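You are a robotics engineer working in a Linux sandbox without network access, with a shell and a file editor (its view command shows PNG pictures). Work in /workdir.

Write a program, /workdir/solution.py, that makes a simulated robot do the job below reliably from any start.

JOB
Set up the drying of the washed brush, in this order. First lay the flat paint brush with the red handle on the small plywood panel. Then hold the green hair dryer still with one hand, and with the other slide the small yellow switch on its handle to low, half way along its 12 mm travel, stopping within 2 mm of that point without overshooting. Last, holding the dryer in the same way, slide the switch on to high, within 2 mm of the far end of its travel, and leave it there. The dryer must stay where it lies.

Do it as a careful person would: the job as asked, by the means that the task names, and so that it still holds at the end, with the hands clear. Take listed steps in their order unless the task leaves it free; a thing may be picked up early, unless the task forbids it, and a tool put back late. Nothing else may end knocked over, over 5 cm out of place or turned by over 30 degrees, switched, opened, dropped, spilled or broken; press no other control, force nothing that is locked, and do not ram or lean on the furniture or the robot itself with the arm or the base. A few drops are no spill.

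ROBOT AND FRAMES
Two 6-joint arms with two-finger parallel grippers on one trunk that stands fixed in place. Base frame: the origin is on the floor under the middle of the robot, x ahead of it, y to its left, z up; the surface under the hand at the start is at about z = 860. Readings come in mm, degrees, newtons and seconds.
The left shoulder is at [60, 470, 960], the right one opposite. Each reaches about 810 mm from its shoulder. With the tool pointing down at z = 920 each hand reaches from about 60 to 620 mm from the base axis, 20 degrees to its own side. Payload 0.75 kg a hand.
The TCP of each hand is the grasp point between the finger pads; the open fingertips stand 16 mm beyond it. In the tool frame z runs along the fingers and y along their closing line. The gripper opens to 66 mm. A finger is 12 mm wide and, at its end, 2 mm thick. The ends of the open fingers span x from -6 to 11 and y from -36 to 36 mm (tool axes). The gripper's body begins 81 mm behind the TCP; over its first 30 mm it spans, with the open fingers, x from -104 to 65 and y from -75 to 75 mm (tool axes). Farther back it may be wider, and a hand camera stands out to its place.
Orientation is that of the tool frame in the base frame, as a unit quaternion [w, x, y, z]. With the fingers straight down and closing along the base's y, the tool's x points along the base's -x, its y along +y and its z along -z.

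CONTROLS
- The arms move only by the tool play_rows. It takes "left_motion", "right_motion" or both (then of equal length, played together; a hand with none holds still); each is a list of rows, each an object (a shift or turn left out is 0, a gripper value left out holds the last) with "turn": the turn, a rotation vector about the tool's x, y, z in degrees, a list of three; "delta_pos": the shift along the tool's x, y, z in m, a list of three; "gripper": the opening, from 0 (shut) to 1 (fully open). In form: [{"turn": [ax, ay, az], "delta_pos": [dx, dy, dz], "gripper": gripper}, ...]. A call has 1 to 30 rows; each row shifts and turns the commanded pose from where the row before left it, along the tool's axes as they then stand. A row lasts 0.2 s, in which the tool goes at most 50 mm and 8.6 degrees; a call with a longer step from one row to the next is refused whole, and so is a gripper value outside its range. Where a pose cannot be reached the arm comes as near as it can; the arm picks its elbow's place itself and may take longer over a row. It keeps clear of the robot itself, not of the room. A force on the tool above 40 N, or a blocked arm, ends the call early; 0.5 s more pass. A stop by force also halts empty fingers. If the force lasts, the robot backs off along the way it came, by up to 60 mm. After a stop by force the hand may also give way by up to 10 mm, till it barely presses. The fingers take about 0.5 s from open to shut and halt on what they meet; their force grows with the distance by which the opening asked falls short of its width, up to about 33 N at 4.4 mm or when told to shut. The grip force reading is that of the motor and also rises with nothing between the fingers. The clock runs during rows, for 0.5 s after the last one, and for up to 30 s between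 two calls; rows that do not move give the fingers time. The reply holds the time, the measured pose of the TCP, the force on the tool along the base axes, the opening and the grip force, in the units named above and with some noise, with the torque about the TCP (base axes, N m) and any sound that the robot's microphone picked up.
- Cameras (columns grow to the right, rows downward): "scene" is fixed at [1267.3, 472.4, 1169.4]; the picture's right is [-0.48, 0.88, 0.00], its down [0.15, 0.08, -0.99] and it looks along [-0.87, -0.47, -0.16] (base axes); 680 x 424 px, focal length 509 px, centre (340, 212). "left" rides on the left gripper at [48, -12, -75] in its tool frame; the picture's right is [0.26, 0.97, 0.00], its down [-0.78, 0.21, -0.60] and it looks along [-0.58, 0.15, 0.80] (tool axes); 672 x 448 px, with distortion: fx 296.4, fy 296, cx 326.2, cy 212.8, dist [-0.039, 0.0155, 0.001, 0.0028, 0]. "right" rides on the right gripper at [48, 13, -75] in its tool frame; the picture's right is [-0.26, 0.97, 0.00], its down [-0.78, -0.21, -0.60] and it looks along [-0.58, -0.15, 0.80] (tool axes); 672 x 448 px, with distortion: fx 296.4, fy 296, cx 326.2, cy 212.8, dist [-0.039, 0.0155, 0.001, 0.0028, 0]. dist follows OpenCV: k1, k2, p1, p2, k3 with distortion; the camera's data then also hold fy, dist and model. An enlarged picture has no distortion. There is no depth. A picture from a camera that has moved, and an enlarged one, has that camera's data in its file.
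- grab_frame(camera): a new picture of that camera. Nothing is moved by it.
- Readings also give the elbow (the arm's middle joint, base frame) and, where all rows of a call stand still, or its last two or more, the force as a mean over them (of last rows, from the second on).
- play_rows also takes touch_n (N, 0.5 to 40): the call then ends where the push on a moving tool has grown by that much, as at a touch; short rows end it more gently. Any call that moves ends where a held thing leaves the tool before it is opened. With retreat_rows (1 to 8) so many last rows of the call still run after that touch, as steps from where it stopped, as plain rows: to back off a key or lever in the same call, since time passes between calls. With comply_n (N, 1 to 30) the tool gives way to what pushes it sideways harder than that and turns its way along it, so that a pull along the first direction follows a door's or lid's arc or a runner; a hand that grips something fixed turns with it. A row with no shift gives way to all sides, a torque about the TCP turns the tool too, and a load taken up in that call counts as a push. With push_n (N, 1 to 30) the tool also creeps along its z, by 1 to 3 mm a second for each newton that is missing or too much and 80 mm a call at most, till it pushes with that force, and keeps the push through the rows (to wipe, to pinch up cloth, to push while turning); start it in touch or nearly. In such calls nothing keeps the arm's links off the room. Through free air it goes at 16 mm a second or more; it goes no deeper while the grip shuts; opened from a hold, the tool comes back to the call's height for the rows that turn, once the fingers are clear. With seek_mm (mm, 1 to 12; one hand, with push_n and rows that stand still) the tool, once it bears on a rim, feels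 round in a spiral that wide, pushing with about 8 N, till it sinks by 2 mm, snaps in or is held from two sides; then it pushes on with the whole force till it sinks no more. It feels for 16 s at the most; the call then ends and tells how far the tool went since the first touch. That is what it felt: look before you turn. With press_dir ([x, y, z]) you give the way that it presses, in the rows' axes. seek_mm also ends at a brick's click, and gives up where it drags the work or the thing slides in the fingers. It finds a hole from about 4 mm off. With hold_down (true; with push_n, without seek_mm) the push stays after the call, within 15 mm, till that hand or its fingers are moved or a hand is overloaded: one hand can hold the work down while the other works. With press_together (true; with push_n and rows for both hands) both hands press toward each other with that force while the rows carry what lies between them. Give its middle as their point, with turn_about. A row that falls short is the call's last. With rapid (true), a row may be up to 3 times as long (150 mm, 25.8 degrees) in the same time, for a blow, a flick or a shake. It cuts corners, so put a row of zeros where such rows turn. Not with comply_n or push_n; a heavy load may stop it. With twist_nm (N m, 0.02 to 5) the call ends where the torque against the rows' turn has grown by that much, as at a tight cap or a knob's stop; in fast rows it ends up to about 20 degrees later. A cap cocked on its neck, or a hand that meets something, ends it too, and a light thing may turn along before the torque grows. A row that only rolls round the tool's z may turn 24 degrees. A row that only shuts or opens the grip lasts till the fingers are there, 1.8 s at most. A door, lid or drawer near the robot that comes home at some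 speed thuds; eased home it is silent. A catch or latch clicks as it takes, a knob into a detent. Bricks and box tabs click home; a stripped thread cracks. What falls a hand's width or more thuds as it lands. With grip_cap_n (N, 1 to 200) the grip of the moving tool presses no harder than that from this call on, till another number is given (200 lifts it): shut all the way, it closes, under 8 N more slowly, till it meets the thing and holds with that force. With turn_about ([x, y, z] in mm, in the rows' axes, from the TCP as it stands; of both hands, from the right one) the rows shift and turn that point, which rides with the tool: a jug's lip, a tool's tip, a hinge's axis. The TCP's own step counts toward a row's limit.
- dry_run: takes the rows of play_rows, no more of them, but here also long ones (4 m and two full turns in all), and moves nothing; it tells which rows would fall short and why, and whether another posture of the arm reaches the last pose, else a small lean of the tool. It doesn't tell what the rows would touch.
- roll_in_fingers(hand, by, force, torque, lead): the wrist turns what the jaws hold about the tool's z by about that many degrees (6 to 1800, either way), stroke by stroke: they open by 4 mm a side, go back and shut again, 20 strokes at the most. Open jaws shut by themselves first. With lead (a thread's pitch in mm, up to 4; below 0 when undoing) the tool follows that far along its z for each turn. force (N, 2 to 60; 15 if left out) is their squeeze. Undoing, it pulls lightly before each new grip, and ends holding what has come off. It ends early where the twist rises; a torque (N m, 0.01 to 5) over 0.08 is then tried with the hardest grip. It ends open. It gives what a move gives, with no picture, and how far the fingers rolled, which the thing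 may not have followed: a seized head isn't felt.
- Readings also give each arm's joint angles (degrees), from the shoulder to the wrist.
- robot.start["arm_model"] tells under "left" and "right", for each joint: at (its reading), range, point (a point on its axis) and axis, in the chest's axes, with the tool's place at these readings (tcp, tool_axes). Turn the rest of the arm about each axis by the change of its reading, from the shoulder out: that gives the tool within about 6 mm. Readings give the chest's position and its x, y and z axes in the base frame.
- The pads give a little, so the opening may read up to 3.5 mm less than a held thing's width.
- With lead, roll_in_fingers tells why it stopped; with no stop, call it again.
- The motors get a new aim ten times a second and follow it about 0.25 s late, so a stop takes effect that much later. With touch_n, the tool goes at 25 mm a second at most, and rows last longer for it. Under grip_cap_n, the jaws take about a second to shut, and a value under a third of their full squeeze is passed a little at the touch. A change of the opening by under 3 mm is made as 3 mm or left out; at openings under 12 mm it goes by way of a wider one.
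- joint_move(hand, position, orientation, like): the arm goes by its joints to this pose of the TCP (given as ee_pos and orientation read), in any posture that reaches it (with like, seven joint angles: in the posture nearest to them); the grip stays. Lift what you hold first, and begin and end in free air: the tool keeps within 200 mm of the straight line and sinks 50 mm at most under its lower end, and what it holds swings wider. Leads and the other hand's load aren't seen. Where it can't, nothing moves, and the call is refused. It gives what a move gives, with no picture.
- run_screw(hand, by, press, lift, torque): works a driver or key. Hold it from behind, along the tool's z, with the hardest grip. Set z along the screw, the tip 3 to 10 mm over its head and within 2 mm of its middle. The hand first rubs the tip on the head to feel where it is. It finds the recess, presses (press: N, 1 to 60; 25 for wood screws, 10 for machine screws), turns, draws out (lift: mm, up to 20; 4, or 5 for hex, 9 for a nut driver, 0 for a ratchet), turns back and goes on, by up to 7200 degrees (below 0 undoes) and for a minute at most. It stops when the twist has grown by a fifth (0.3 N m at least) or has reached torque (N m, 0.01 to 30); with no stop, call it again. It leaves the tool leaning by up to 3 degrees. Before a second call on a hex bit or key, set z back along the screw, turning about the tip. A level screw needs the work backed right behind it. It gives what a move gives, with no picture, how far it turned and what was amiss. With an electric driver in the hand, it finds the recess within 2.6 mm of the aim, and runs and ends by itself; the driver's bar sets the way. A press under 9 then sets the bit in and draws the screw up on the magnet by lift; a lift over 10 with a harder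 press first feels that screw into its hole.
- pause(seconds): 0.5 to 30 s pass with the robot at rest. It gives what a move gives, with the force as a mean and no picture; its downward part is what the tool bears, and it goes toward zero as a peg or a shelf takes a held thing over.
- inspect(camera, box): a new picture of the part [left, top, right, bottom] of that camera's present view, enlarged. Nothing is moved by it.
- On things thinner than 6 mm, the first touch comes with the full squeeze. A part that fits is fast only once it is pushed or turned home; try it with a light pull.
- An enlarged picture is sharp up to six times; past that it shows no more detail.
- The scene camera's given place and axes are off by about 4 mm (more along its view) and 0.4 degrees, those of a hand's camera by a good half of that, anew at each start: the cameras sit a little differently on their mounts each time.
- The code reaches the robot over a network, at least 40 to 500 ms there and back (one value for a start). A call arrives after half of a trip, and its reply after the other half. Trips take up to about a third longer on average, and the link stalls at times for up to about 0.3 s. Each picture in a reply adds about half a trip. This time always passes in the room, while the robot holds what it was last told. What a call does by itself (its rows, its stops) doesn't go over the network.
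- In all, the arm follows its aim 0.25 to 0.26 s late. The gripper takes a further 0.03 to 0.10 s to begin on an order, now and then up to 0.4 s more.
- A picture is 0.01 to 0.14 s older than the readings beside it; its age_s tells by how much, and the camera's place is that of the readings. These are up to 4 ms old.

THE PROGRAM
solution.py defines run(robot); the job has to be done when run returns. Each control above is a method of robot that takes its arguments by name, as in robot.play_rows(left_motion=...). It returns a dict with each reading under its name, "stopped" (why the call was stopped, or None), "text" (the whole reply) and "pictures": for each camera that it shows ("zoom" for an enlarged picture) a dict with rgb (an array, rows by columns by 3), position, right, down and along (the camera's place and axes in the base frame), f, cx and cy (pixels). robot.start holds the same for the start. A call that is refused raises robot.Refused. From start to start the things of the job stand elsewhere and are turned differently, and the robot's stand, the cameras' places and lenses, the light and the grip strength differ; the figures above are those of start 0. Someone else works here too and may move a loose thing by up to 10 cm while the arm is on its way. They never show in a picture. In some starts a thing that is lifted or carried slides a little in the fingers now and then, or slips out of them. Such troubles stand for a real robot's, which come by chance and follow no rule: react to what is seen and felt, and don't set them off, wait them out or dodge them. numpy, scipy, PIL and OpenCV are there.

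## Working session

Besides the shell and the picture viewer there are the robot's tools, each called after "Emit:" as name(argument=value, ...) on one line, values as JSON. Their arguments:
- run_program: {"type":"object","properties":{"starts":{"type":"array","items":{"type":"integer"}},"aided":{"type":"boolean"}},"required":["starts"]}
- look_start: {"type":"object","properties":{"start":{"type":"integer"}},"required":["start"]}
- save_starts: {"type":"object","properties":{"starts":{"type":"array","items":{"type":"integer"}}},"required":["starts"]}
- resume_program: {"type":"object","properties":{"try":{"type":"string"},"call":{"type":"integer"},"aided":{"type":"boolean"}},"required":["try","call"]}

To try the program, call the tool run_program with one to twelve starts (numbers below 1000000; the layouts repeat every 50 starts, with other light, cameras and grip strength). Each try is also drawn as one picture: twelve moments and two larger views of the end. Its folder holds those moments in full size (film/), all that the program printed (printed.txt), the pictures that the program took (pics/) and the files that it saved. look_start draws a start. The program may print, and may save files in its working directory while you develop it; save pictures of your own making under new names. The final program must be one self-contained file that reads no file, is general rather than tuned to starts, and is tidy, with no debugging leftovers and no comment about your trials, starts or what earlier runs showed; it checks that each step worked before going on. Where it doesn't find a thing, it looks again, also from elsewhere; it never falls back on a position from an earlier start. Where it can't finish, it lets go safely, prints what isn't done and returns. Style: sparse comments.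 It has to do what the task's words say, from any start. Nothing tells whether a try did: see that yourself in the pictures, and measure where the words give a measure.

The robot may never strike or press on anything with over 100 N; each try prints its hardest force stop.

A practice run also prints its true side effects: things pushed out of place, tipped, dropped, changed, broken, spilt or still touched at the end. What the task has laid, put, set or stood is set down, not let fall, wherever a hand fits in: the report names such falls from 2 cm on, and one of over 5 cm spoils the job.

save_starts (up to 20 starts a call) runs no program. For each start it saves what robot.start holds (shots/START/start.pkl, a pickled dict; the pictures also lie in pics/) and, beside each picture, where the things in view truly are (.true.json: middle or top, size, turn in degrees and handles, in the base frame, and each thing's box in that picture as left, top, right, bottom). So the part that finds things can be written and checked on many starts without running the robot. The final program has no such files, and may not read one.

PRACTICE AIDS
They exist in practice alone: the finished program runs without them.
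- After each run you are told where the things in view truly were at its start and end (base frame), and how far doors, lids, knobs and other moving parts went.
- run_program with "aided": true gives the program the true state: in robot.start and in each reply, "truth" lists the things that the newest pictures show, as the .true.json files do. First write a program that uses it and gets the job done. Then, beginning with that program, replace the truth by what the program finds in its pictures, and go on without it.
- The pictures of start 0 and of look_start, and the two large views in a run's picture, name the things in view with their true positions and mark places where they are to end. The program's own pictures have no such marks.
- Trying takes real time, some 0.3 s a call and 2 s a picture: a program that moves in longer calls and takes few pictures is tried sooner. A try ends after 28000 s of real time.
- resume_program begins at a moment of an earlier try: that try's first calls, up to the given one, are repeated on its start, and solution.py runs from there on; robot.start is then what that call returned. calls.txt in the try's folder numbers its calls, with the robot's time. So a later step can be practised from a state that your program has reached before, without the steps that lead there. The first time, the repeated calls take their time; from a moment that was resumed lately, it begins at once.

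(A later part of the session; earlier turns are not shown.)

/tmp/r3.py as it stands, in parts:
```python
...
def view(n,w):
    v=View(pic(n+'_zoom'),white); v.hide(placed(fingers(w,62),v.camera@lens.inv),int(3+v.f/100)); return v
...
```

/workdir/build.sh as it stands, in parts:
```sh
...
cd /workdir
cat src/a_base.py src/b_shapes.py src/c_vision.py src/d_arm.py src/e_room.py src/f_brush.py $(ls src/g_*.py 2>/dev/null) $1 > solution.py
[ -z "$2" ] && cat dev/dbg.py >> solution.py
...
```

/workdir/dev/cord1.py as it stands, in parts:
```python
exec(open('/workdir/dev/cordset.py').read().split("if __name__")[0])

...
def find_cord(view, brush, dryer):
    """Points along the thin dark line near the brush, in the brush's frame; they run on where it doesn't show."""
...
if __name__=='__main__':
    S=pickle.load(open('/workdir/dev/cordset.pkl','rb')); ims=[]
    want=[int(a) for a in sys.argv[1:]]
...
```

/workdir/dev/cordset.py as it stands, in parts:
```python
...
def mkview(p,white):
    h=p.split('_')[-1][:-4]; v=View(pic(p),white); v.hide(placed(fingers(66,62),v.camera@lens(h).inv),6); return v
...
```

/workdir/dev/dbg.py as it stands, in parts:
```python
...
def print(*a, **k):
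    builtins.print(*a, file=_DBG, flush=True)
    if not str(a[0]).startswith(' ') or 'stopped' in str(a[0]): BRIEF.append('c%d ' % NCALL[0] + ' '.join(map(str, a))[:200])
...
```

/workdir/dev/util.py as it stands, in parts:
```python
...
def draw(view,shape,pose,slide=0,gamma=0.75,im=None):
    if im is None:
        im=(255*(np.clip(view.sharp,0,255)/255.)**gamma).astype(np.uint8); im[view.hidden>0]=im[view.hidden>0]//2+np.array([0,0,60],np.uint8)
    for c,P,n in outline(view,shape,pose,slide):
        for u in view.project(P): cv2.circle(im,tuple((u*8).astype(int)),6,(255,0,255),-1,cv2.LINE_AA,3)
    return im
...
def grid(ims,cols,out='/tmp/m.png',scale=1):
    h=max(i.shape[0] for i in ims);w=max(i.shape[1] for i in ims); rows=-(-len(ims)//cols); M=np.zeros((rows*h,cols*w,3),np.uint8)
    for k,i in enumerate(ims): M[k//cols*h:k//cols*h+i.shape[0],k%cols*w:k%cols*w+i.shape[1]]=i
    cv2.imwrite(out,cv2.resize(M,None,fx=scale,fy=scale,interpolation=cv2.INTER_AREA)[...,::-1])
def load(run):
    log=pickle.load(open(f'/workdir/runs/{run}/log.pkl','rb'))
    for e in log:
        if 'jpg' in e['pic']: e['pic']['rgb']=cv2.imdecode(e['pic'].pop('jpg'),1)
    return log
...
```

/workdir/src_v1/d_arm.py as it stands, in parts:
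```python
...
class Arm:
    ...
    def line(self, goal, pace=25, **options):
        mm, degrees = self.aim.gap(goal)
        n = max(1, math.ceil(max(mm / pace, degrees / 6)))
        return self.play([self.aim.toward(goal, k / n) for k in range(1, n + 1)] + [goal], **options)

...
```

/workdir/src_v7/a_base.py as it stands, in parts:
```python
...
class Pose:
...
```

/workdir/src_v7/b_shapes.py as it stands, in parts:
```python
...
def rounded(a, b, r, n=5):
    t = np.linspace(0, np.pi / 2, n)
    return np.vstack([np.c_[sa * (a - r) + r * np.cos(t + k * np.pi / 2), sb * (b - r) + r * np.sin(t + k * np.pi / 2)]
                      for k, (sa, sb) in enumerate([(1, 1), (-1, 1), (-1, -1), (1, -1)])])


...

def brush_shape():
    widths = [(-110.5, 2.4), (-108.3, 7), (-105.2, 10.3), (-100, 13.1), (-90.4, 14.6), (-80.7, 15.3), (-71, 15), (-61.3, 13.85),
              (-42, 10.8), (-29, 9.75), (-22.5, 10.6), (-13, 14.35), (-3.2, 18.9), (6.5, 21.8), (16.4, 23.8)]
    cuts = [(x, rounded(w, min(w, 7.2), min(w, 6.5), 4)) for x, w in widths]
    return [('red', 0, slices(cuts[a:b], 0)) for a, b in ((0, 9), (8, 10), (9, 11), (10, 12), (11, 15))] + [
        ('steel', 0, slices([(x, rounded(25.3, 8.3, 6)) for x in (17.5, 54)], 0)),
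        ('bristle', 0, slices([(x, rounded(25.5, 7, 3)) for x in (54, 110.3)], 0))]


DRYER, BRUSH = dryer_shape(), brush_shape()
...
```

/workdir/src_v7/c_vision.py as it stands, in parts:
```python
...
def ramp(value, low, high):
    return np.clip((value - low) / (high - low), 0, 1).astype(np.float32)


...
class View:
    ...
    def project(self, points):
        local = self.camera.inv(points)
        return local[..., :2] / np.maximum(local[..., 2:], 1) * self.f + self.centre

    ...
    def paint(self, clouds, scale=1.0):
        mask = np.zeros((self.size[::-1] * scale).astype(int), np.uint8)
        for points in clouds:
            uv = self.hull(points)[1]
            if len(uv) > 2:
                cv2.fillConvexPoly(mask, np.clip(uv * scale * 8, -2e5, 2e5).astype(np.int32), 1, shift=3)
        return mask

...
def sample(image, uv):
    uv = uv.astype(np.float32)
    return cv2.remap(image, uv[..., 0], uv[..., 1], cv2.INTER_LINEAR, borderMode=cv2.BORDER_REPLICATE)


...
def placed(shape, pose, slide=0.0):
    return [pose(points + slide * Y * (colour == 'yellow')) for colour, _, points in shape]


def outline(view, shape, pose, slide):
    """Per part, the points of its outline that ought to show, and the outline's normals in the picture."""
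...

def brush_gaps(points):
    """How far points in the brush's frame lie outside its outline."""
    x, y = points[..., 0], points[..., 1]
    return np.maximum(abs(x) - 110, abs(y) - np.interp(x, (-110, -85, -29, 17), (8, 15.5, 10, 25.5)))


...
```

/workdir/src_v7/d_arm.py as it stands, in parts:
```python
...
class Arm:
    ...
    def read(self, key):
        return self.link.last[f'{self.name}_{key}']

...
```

View /tmp/c0.png

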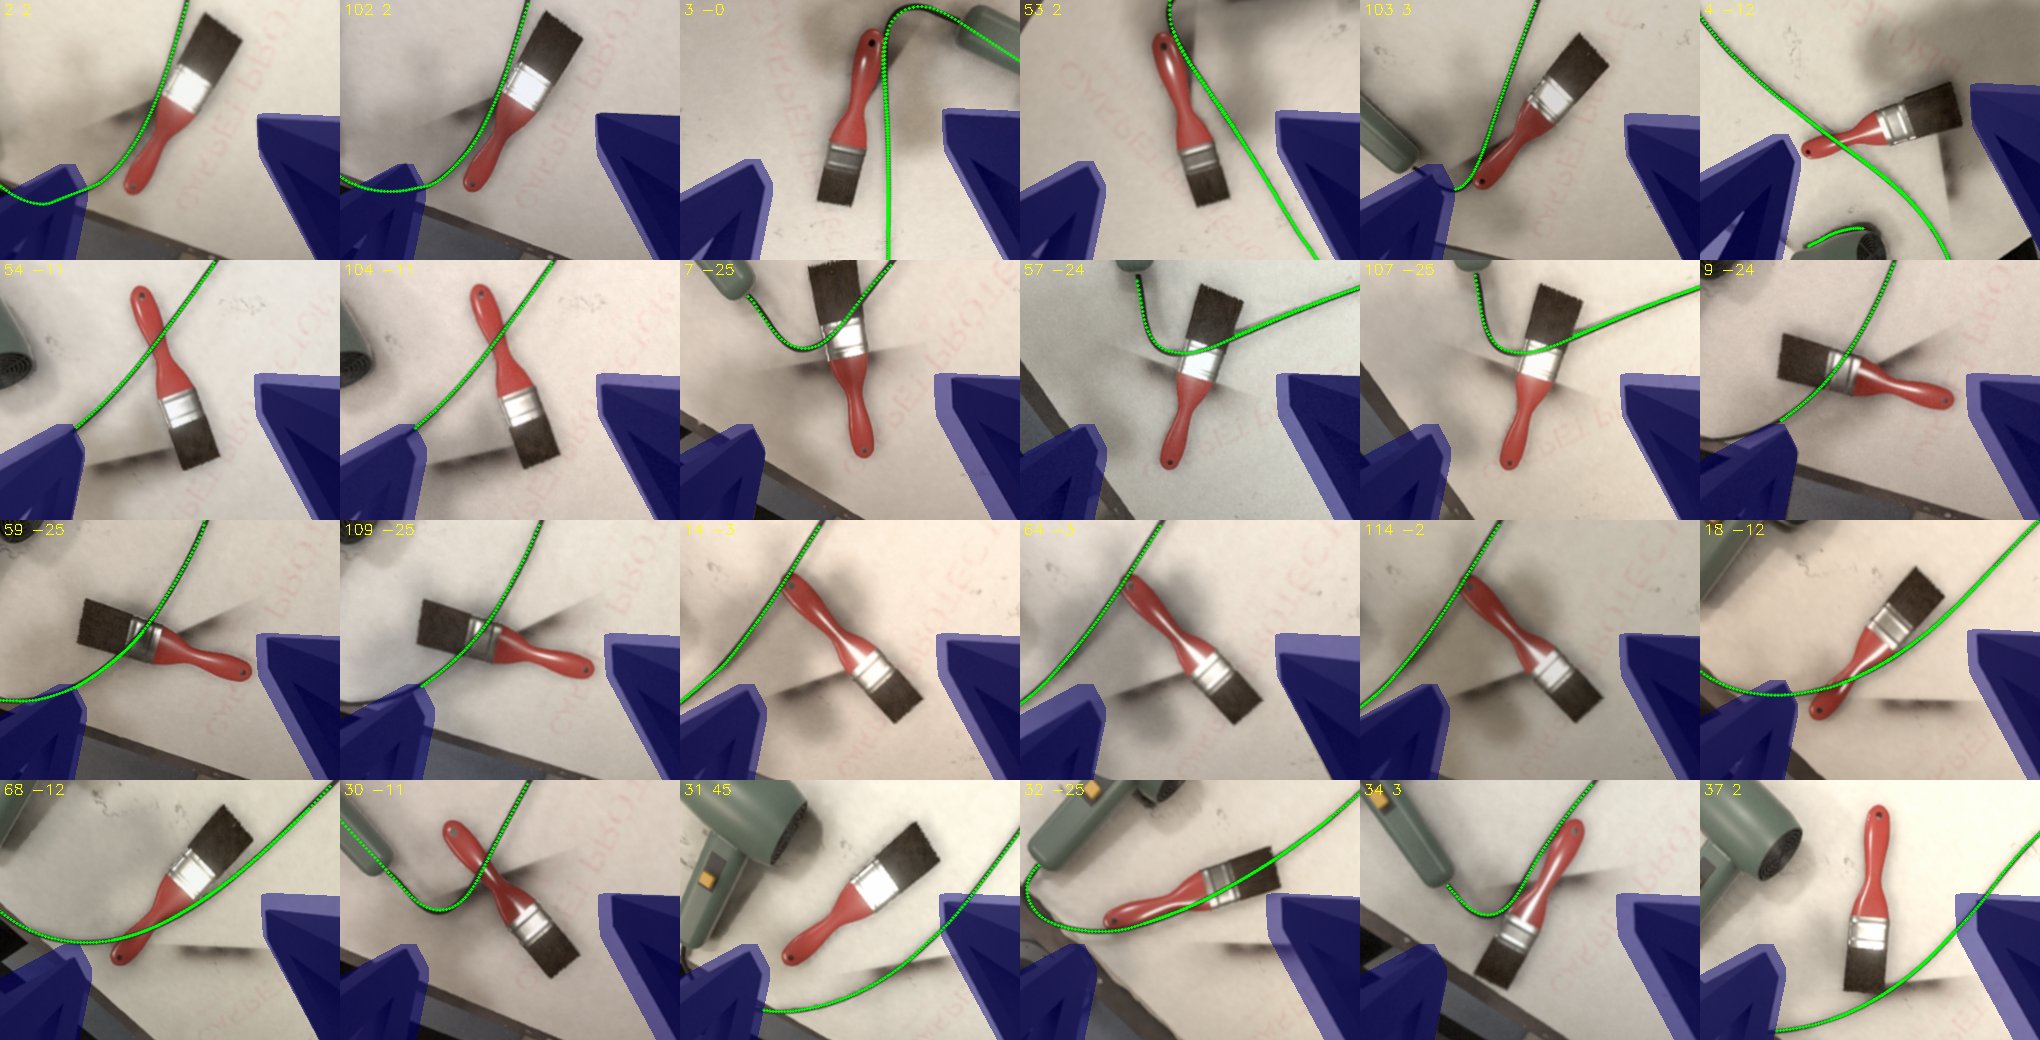

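```bash
cd /workdir; python3 dev/cord1.py 0 1 5 6 8 10 11 12 13 15 16 17 19 20 21 22 23 24 25 26 27 28 29 33 35 36 38 | awk '{printf "%s %s %s | ", $1,$2,$4}'
```

```text
023_start50 1 980.2 | 025_start100 1 980.2 | 021_start1 22 68.9 | 024_start51 17 78.6 | 024_start55 1 980.2 | 027_start155 1 980.2 | 027_start205 1 980.2 | 030_start255 1 980.2 | 022_start6 1 980.2 | 023_start56 1 980.2 | 025_start106 1 980.2 | 023_start58 1 980.2 | 031_start108 23 51.0 | 023_start60 1 980.2 | 031_start110 39 120.6 | 022_start11 40 109.3 | 023_start61 1 980.2 | 025_start111 1 980.2 | 021_start12 1 980.2 | 024_start62 1 980.2 | 031_start112 1 980.2 | 022_start13 1 980.2 | 024_start63 1 980.2 | 025_start113 1 980.2 | 021_start15 1 980.2 | 024_start65 1 980.2 | 021_start16 119 36.4 | 024_start66 33 37.4 | 022_start17 1 980.2 | 024_start67 1 980.2 | 022_start19 1 980.2 | 024_start69 1 980.2 | 028_start20 1 980.2 | 031_start70 1 980.2 | 029_start71 47 44.2 | 031_start21 50 44.5 | 028_start22 79 13.7 | 030_start72 72 11.1 | 028_start23 1 980.2 | 028_start24 1 980.2 | 030_start74 1 980.2 | 029_start25 1 980.2 | 029_start75 1 980.2 | 031_start125 1 980.2 | 029_start26 1 980.2 | 029_start76 1 980.2 | 028_start27 227 91.6 | 029_start128 51 128.0 | 031_start178 1 980.2 | 031_start28 1 980.2 | 031_start78 1 980.2 | 029_start29 1 980.2 | 031_start129 1 980.2 | 032_start33 1 980.2 | 032_start35 1 980.2 | 032_start36 1 980.2 | 033_start38 1 980.2 | 
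```

View /tmp/c0.png

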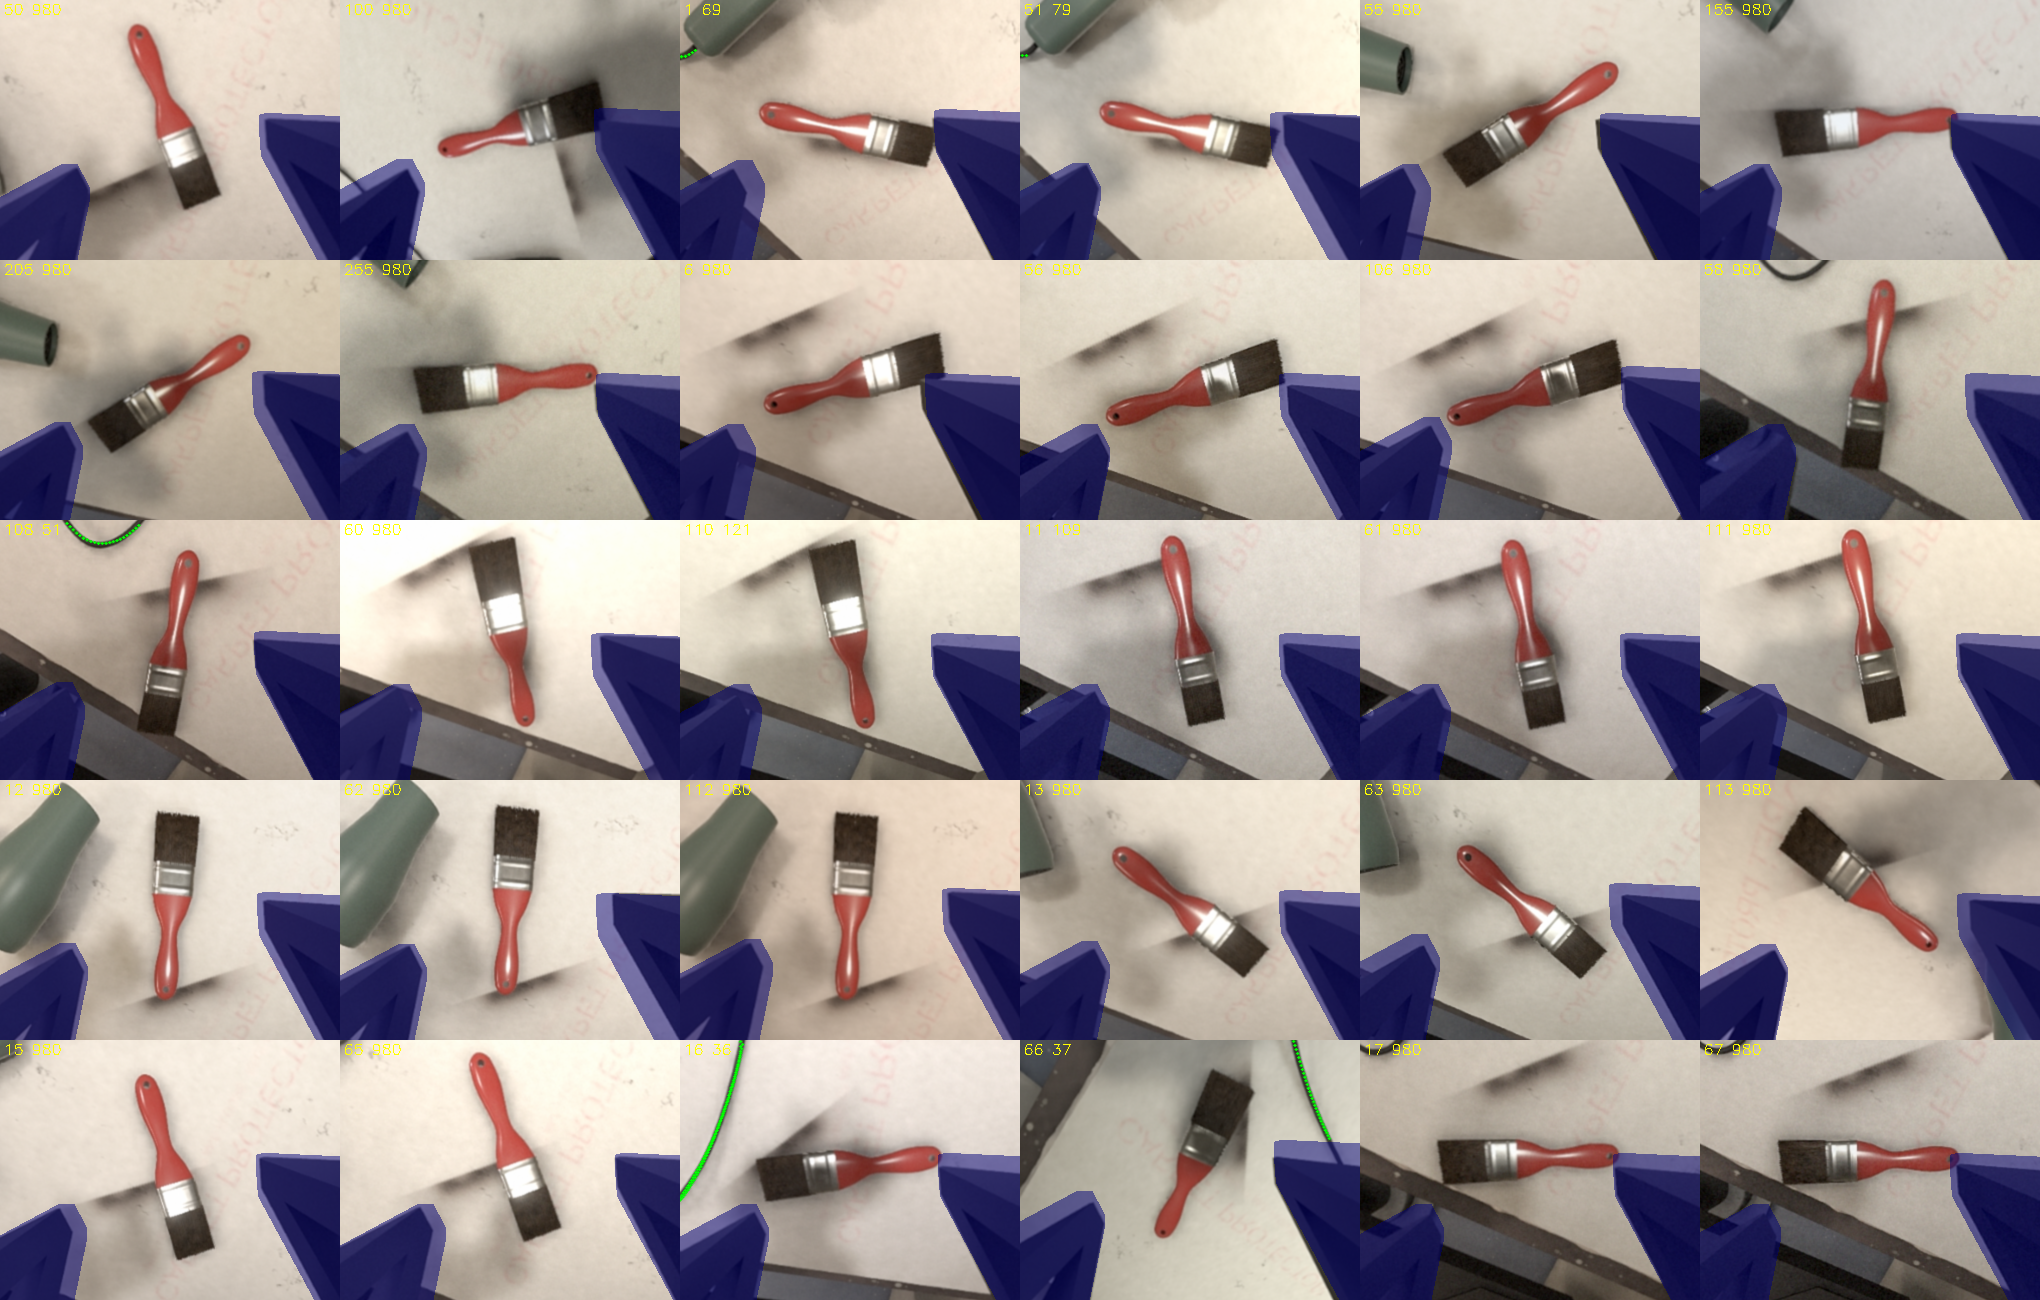

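```bash
cd /workdir; cat > /tmp/edge.py <<'E'
exec(open('/workdir/dev/cord1.py').read().split("if __name__")[0])
S=pickle.load(open('/workdir/dev/cordset.pkl','rb')); ims=[]; seen=set()
for k,e in sorted(S.items(),key=lambda t:(int(t[0].split('start')[1])%50,t[0])):
    s=int(k.split('start')[1])
    v=mkview(e['p'],e['white']); b=Pose(*e['brush']); d=Pose(*e['dryer'])
    C=find_cord(v,b,d)
    red=v.sharp[...,0]+4; msg=''
    if len(C)>5:
        uv=v.project(b(C[1:])); ok=(sample(v.hidden,uv[:,None])[:,0]==0)&(brush_gaps(C[1:])>5)
        val=sample(red,uv[:,None])[:,0][ok]/np.percentile(red[v.hidden==0],80); msg='cord %.2f %.2f'%(np.median(val),np.percentile(val,85))
    xs,ys=np.meshgrid(np.arange(700,100,-2.),np.arange(100,-700,-2.),indexing='ij')
    uv=v.project(np.dstack([xs,ys,0*xs+b.p[2]-8])); im=sample(v.sharp,uv).astype(np.uint8); im[(sample(v.hidden,uv)>0)|((uv<0)|(uv>v.size)).any(2)]=0
    for x in (200,250,300,350): cv2.line(im,(0,(700-x)//2),(400,(700-x)//2),(0,255,255) if x==300 else (0,120,255),1)
    cv2.line(im,(350,0),(350,300),(0,255,255),1)
    cv2.putText(im,'%d'%s,(3,14),0,0.5,(255,255,0),1)
    if s%50 not in seen: ims.append(im); seen.add(s%50)
    if msg: print(s,b.p.round(),msg)
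grid(ims[:35],7,'/tmp/c0.png',0.72)
E
python3 /tmp/edge.py
```

```text
Traceback (most recent call last):
  File "/tmp/edge.py", line 1, in <module>
    exec(open('/workdir/dev/cord1.py').read().split("if __name__")[0])
    ~~~~^^^^^^^^^^^^^^^^^^^^^^^^^^^^^^^^^^^^^^^^^^^^^^^^^^^^^^^^^^^^^^
  File "<string>", line 1
    exec(open('/workdir/dev/cordset.py').read().split("
                                                      ^
SyntaxError: unterminated string literal (detected at line 1)
```

View /tmp/c0.png

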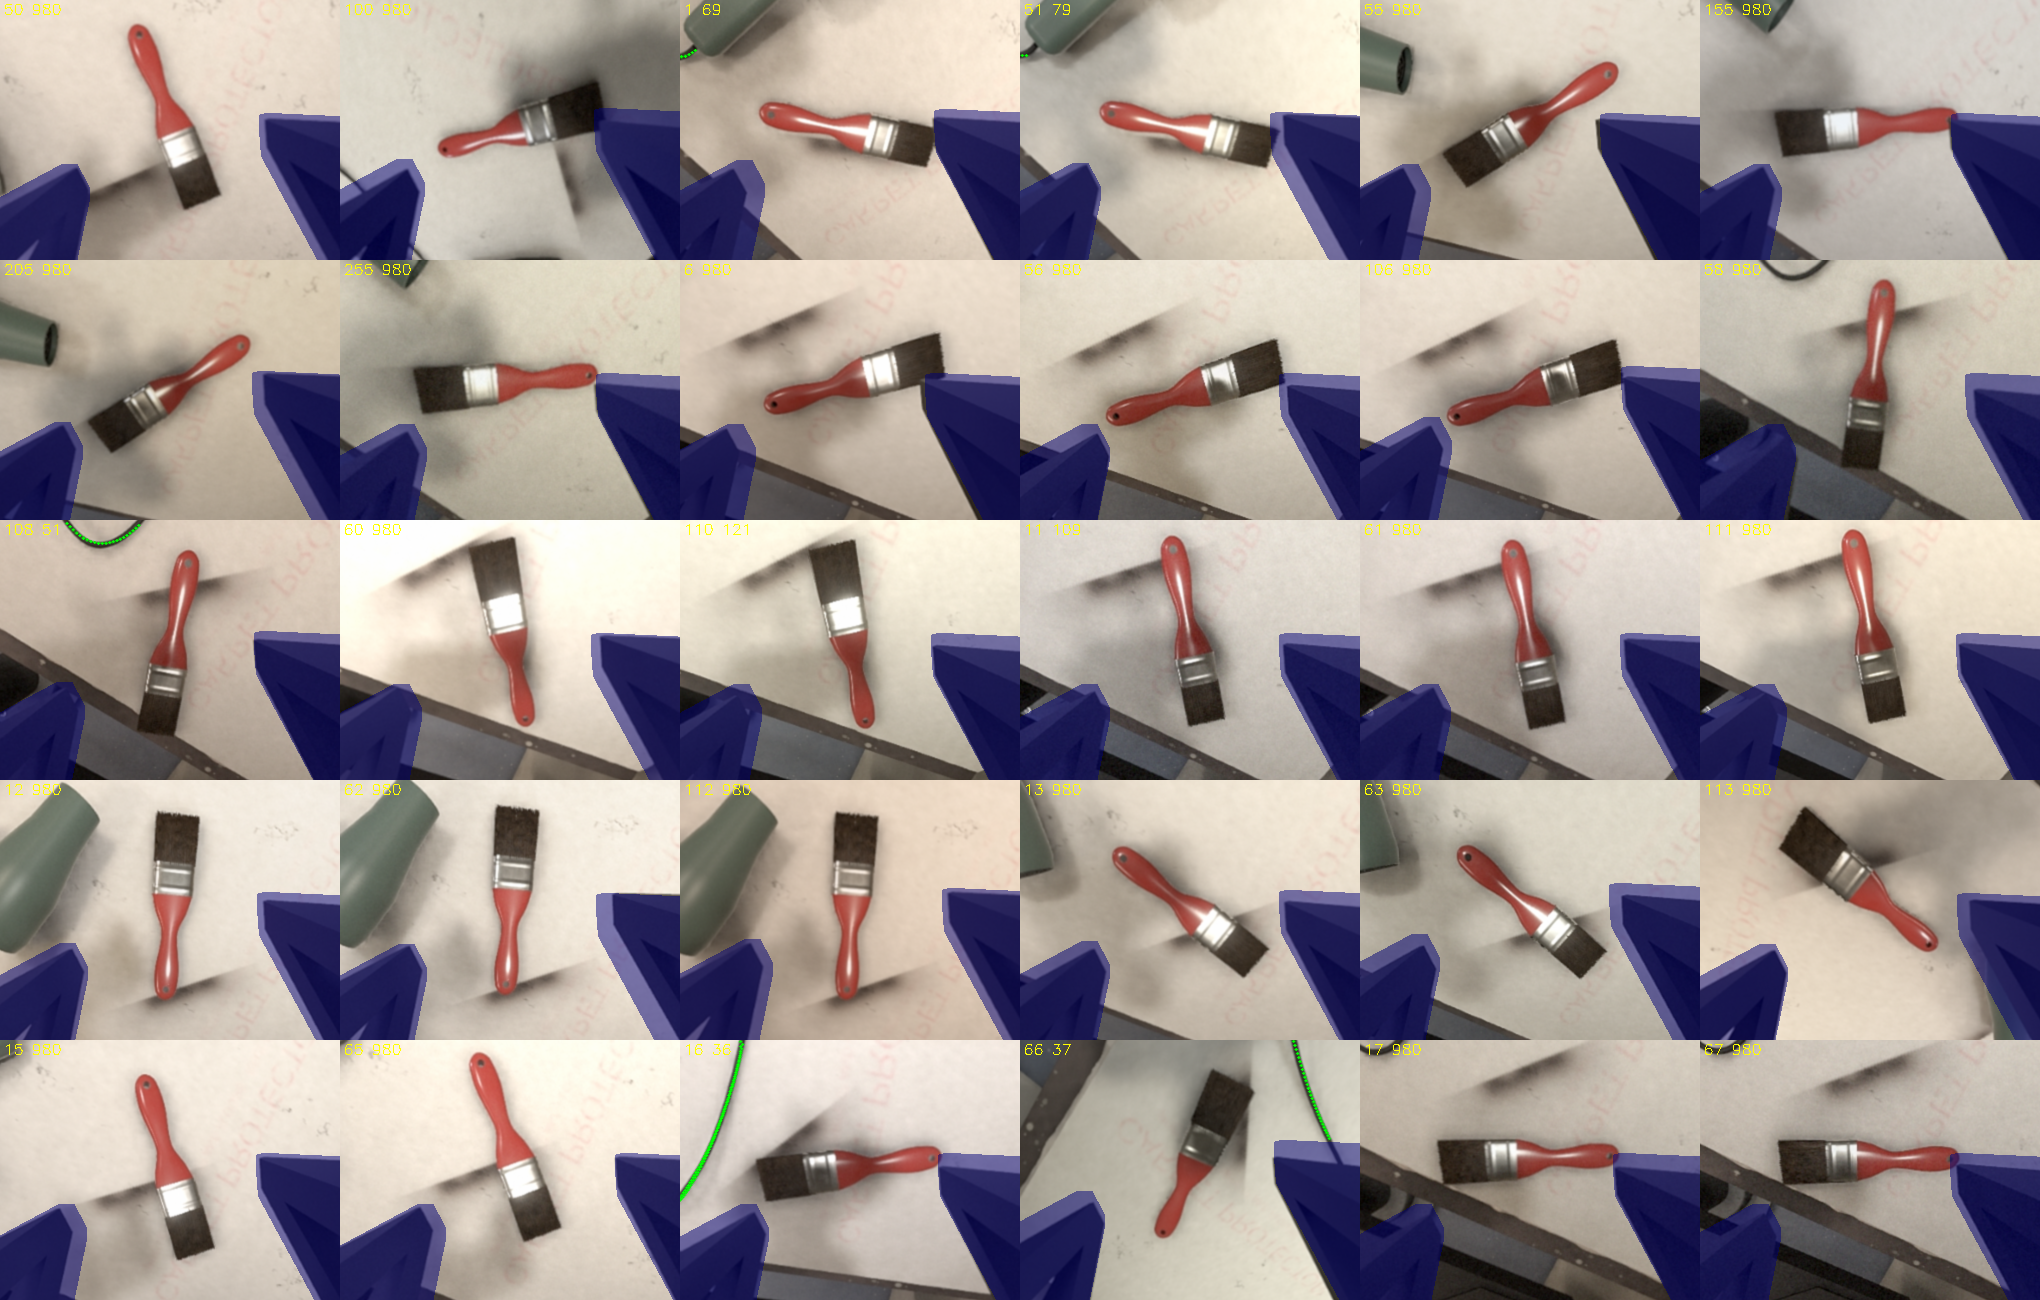

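```bash
cd /workdir; sed -i '1s/.*/exec(open("\/workdir\/dev\/cord1.py").read().split("\\nif __name__")[0])/' /tmp/edge.py; python3 /tmp/edge.py
```

```text
1 [ 517. -407.  876.] cord 0.17 0.22
51 [ 525. -408.  872.] cord 0.21 0.25
2 [ 497. -396.  867.] cord 0.19 0.28
102 [ 500. -397.  867.] cord 0.15 0.24
3 [ 489. -458.  871.] cord 0.25 0.48
53 [ 495. -455.  870.] cord 0.26 0.99
103 [ 490. -456.  871.] cord 0.15 0.23
4 [ 563. -320.  856.] cord 0.18 0.21
54 [ 566. -319.  866.] cord 0.22 0.24
104 [ 564. -321.  870.] cord 0.24 0.26
7 [ 466. -336.  873.] cord 0.20 0.23
57 [ 464. -328.  877.] cord 0.21 0.25
107 [ 463. -330.  874.] cord 0.24 0.26
108 [ 444. -363.  865.] cord 0.21 0.24
9 [ 480. -410.  867.] cord 0.21 0.22
59 [ 483. -411.  871.] cord 0.16 0.20
109 [ 476. -407.  871.] cord 0.22 0.24
110 [ 452. -407.  872.] cord 0.06 0.11
11 [ 431. -362.  868.] cord 0.06 0.08
14 [ 510. -357.  865.] cord 0.19 0.23
64 [ 502. -360.  862.] cord 0.19 0.23
114 [ 512. -356.  864.] cord 0.21 0.24
16 [ 431. -516.  866.] cord 0.21 0.26
66 [ 438. -512.  866.] cord 0.22 0.23
18 [ 458. -205.  875.] cord 0.22 0.26
68 [ 452. -206.  871.] cord 0.21 0.25
71 [ 454. -371.  872.] cord 0.21 0.27
21 [ 457. -370.  870.] cord 0.22 0.28
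22 [ 424. -370.  865.] cord 0.21 0.28
72 [ 424. -367.  865.] cord 0.24 0.28
27 [ 493. -412.  867.] cord 0.25 0.81
128 [ 523. -439.  866.] cord 0.18 0.20
30 [ 438. -400.  872.] cord 0.21 0.41
31 [ 464. -280.  870.] cord 0.22 0.27
32 [ 480. -198.  868.] cord 0.23 0.27
34 [ 402. -304.  869.] cord 0.24 0.31
37 [ 517. -272.  885.] cord 0.22 0.27
```

View /tmp/c0.png

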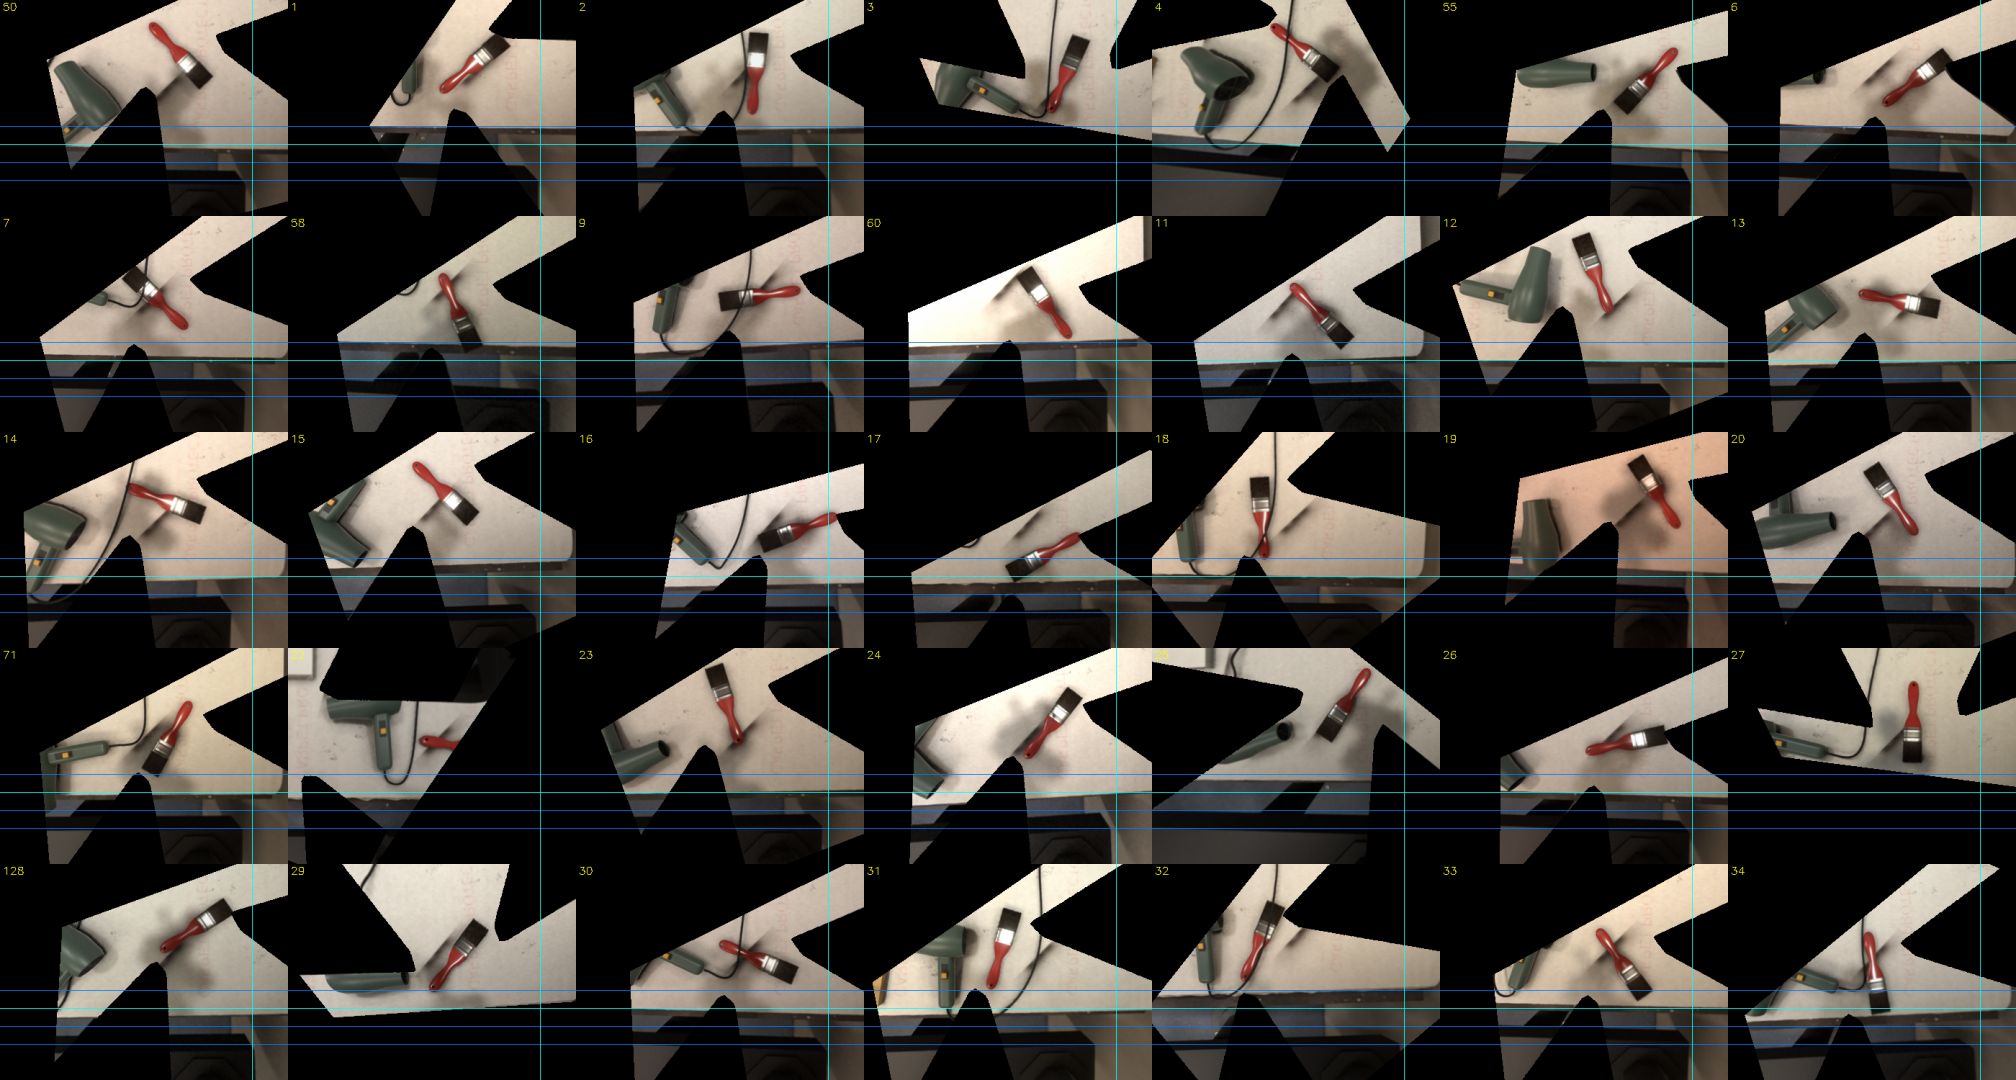

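```bash
cd /workdir; python3 - <<'E'
import re
p='src/c_vision.py'; s=open(p).read()
i=s.index('def brush_gaps(points):')
s=s[:i]+'''BENDS = np.array(list(itertools.product(np.sinh(np.linspace(-2.5, 2.5, 21)) / 28, repeat=2)))  # radians a step, near and far


def find_cord(view, brush, dryer):
    """Follows the thin dark line round the brush, also where it doesn't show; gives it as x + iy in the brush's frame."""
    x, y = np.meshgrid(np.arange(-300, 301.0), np.arange(-300, 301.0))
    uv = view.project(brush(np.dstack([x, y, 0 * x])))
    covered = (sample(view.hidden | view.paint(placed(DRYER, dryer)), uv) > 0) | ((uv < 0) | (uv > view.size)).any(2)
    light = sample(view.sharp[..., 0], uv) + 4
    light = np.where(covered, 0.05, light / np.percentile(light[~covered], 80)).astype(np.float32)

    def shows(places, ways):
        middle, left, right = (sample(light, np.dstack([p.real, p.imag]) + 300) for p in (places + k * ways for k in (0, 6j, -6j)))
        return ramp(np.log(np.minimum(left, right) / middle), 0.3, 0.9) - 2 * ramp(middle, 0.35, 0.55)

    def follow(place, way):
        line, total = [place], [0]
        for _ in range(80):
            ways = way * np.exp(1j * np.cumsum(np.repeat(BENDS, (6, 14), axis=1), axis=1))
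            places = line[-1] + 4 * np.cumsum(ways, axis=1)
            scores = shows(places, ways)
            best = np.argmax(scores @ 0.93 ** np.arange(20) - 4 * abs(BENDS).sum(1))
            way = ways[best, 0]
            line.append(places[best, 0])
            total.append(total[-1] + scores[best, 0] - 0.05)
        return np.array(line[:np.flatnonzero(np.array(total) > max(total) - 0.6)[-1] + 1]), max(total)

    starts = (x + 1j * y)[::2, ::2][((light < 0.36) & ~covered)[::2, ::2]]
    starts, cord = np.r_[0, starts[brush_gaps(starts) < 150]], np.array([1000j])
    ways = np.exp(1j * np.radians(np.arange(0, 180, 10)))
    scores = np.array([shows(starts[:, None] + np.arange(-12, 13, 3) * way, way).mean(1) for way in ways])
    for _ in range(6):
        way, k = np.unravel_index(scores.argmax(), scores.shape)
        if scores[way, k] < 0.7:
            break
        lines, totals = zip(*(follow(starts[k], sign * ways[way]) for sign in (1, -1)))
        line = np.concatenate(lines)
        scores[:, abs(starts[:, None] - line).min(1) < 10] = 0
        if sum(totals) > 12:
            cord = np.r_[cord, line[abs(line[:, None] - cord).min(1) > 5]]
    return cord


'''
open(p,'w').write(s)

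p='src/b_shapes.py'; s=open(p).read()
s=s.replace('''def brush_shape():
    widths = [(-110.5, 2.4), (-108.3, 7), (-105.2, 10.3), (-100, 13.1), (-90.4, 14.6), (-80.7, 15.3), (-71, 15), (-61.3, 13.85),
              (-42, 10.8), (-29, 9.75), (-22.5, 10.6), (-13, 14.35), (-3.2, 18.9), (6.5, 21.8), (16.4, 23.8)]
    cuts = [(x, rounded(w, min(w, 7.2), min(w, 6.5), 4)) for x, w in widths]
''','''HANDLE = [(-110.5, 2.4), (-108.3, 7), (-105.2, 10.3), (-100, 13.1), (-90.4, 14.6), (-80.7, 15.3), (-71, 15), (-61.3, 13.85),
          (-42, 10.8), (-29, 9.75), (-22.5, 10.6), (-13, 14.35), (-3.2, 18.9), (6.5, 21.8), (16.4, 23.8)]


def half_width(x):
    return np.interp(x, *np.transpose(HANDLE), right=25.3)


def brush_gaps(places):
    """How far places, as x + iy in the brush's frame, lie outside its outline."""
    return np.maximum(abs(places.real) - 110, abs(places.imag) - half_width(places.real))


def brush_shape():
    cuts = [(x, rounded(w, min(w, 7.2), min(w, 6.5), 4)) for x, w in HANDLE]
''')
open(p,'w').write(s)
E
cat > /tmp/cv.py <<'E'
exec(open('/workdir/dev/cordset.py').read().split("\nif __name__")[0])
def c3(c): return np.c_[c.real,c.imag,0*c.real]
S=pickle.load(open('/workdir/dev/cordset.pkl','rb')); ims=[]; out=[]
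for k,e in sorted(S.items(),key=lambda t:(int(t[0].split('start')[1])%50,t[0])):
    s=int(k.split('start')[1])
    v=mkview(e['p'],e['white']); b=Pose(*e['brush']); C=find_cord(v,b,Pose(*e['dryer']))
    out.append('%d:%d/%.0f'%(s,len(C),brush_gaps(C).min()))
    if len(C)<2: continue
    im=draw(v,[],b)
    for u in v.project(b(c3(C[1:]))): cv2.circle(im,tuple(int(q) for q in u*8),12,(0,255,0),-1,cv2.LINE_AA,3)
    cv2.putText(im,'%d %.0f'%(s,brush_gaps(C).min()),(3,34),0,1.2,(255,255,0),2); ims.append(im)
print(' '.join(out)); grid(ims,7,'/tmp/c0.png',0.42)
E
python3 /tmp/cv.py
```

```text
50:1/980 100:1/980 1:46/58 51:40/49 2:87/3 102:116/2 3:163/1 53:114/2 103:87/2 4:299/-14 54:91/-11 104:91/-11 55:1/980 155:1/980 205:1/980 255:1/980 6:1/980 56:1/980 106:1/980 7:71/-25 57:104/-25 107:104/-25 58:1/980 108:47/37 9:139/-24 59:139/-24 109:139/-25 60:1/980 110:63/123 11:63/109 61:1/980 111:1/980 12:1/980 62:1/980 112:1/980 13:1/980 63:1/980 113:1/980 14:149/-3 64:149/-2 114:120/-2 15:1/980 65:1/980 16:155/36 66:56/34 17:1/980 67:1/980 18:173/-12 68:154/-12 19:1/980 69:1/980 20:1/980 70:1/980 71:70/45 21:75/45 22:102/14 72:92/11 23:1/980 24:1/980 74:1/980 25:1/980 75:1/980 125:1/980 26:1/980 76:1/980 27:130/97 128:47/128 178:1/980 28:1/980 78:1/980 29:1/980 129:1/980 30:132/-11 31:140/46 32:147/-25 33:1/980 34:89/3 35:1/980 36:1/980 37:182/2 38:1/980
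```

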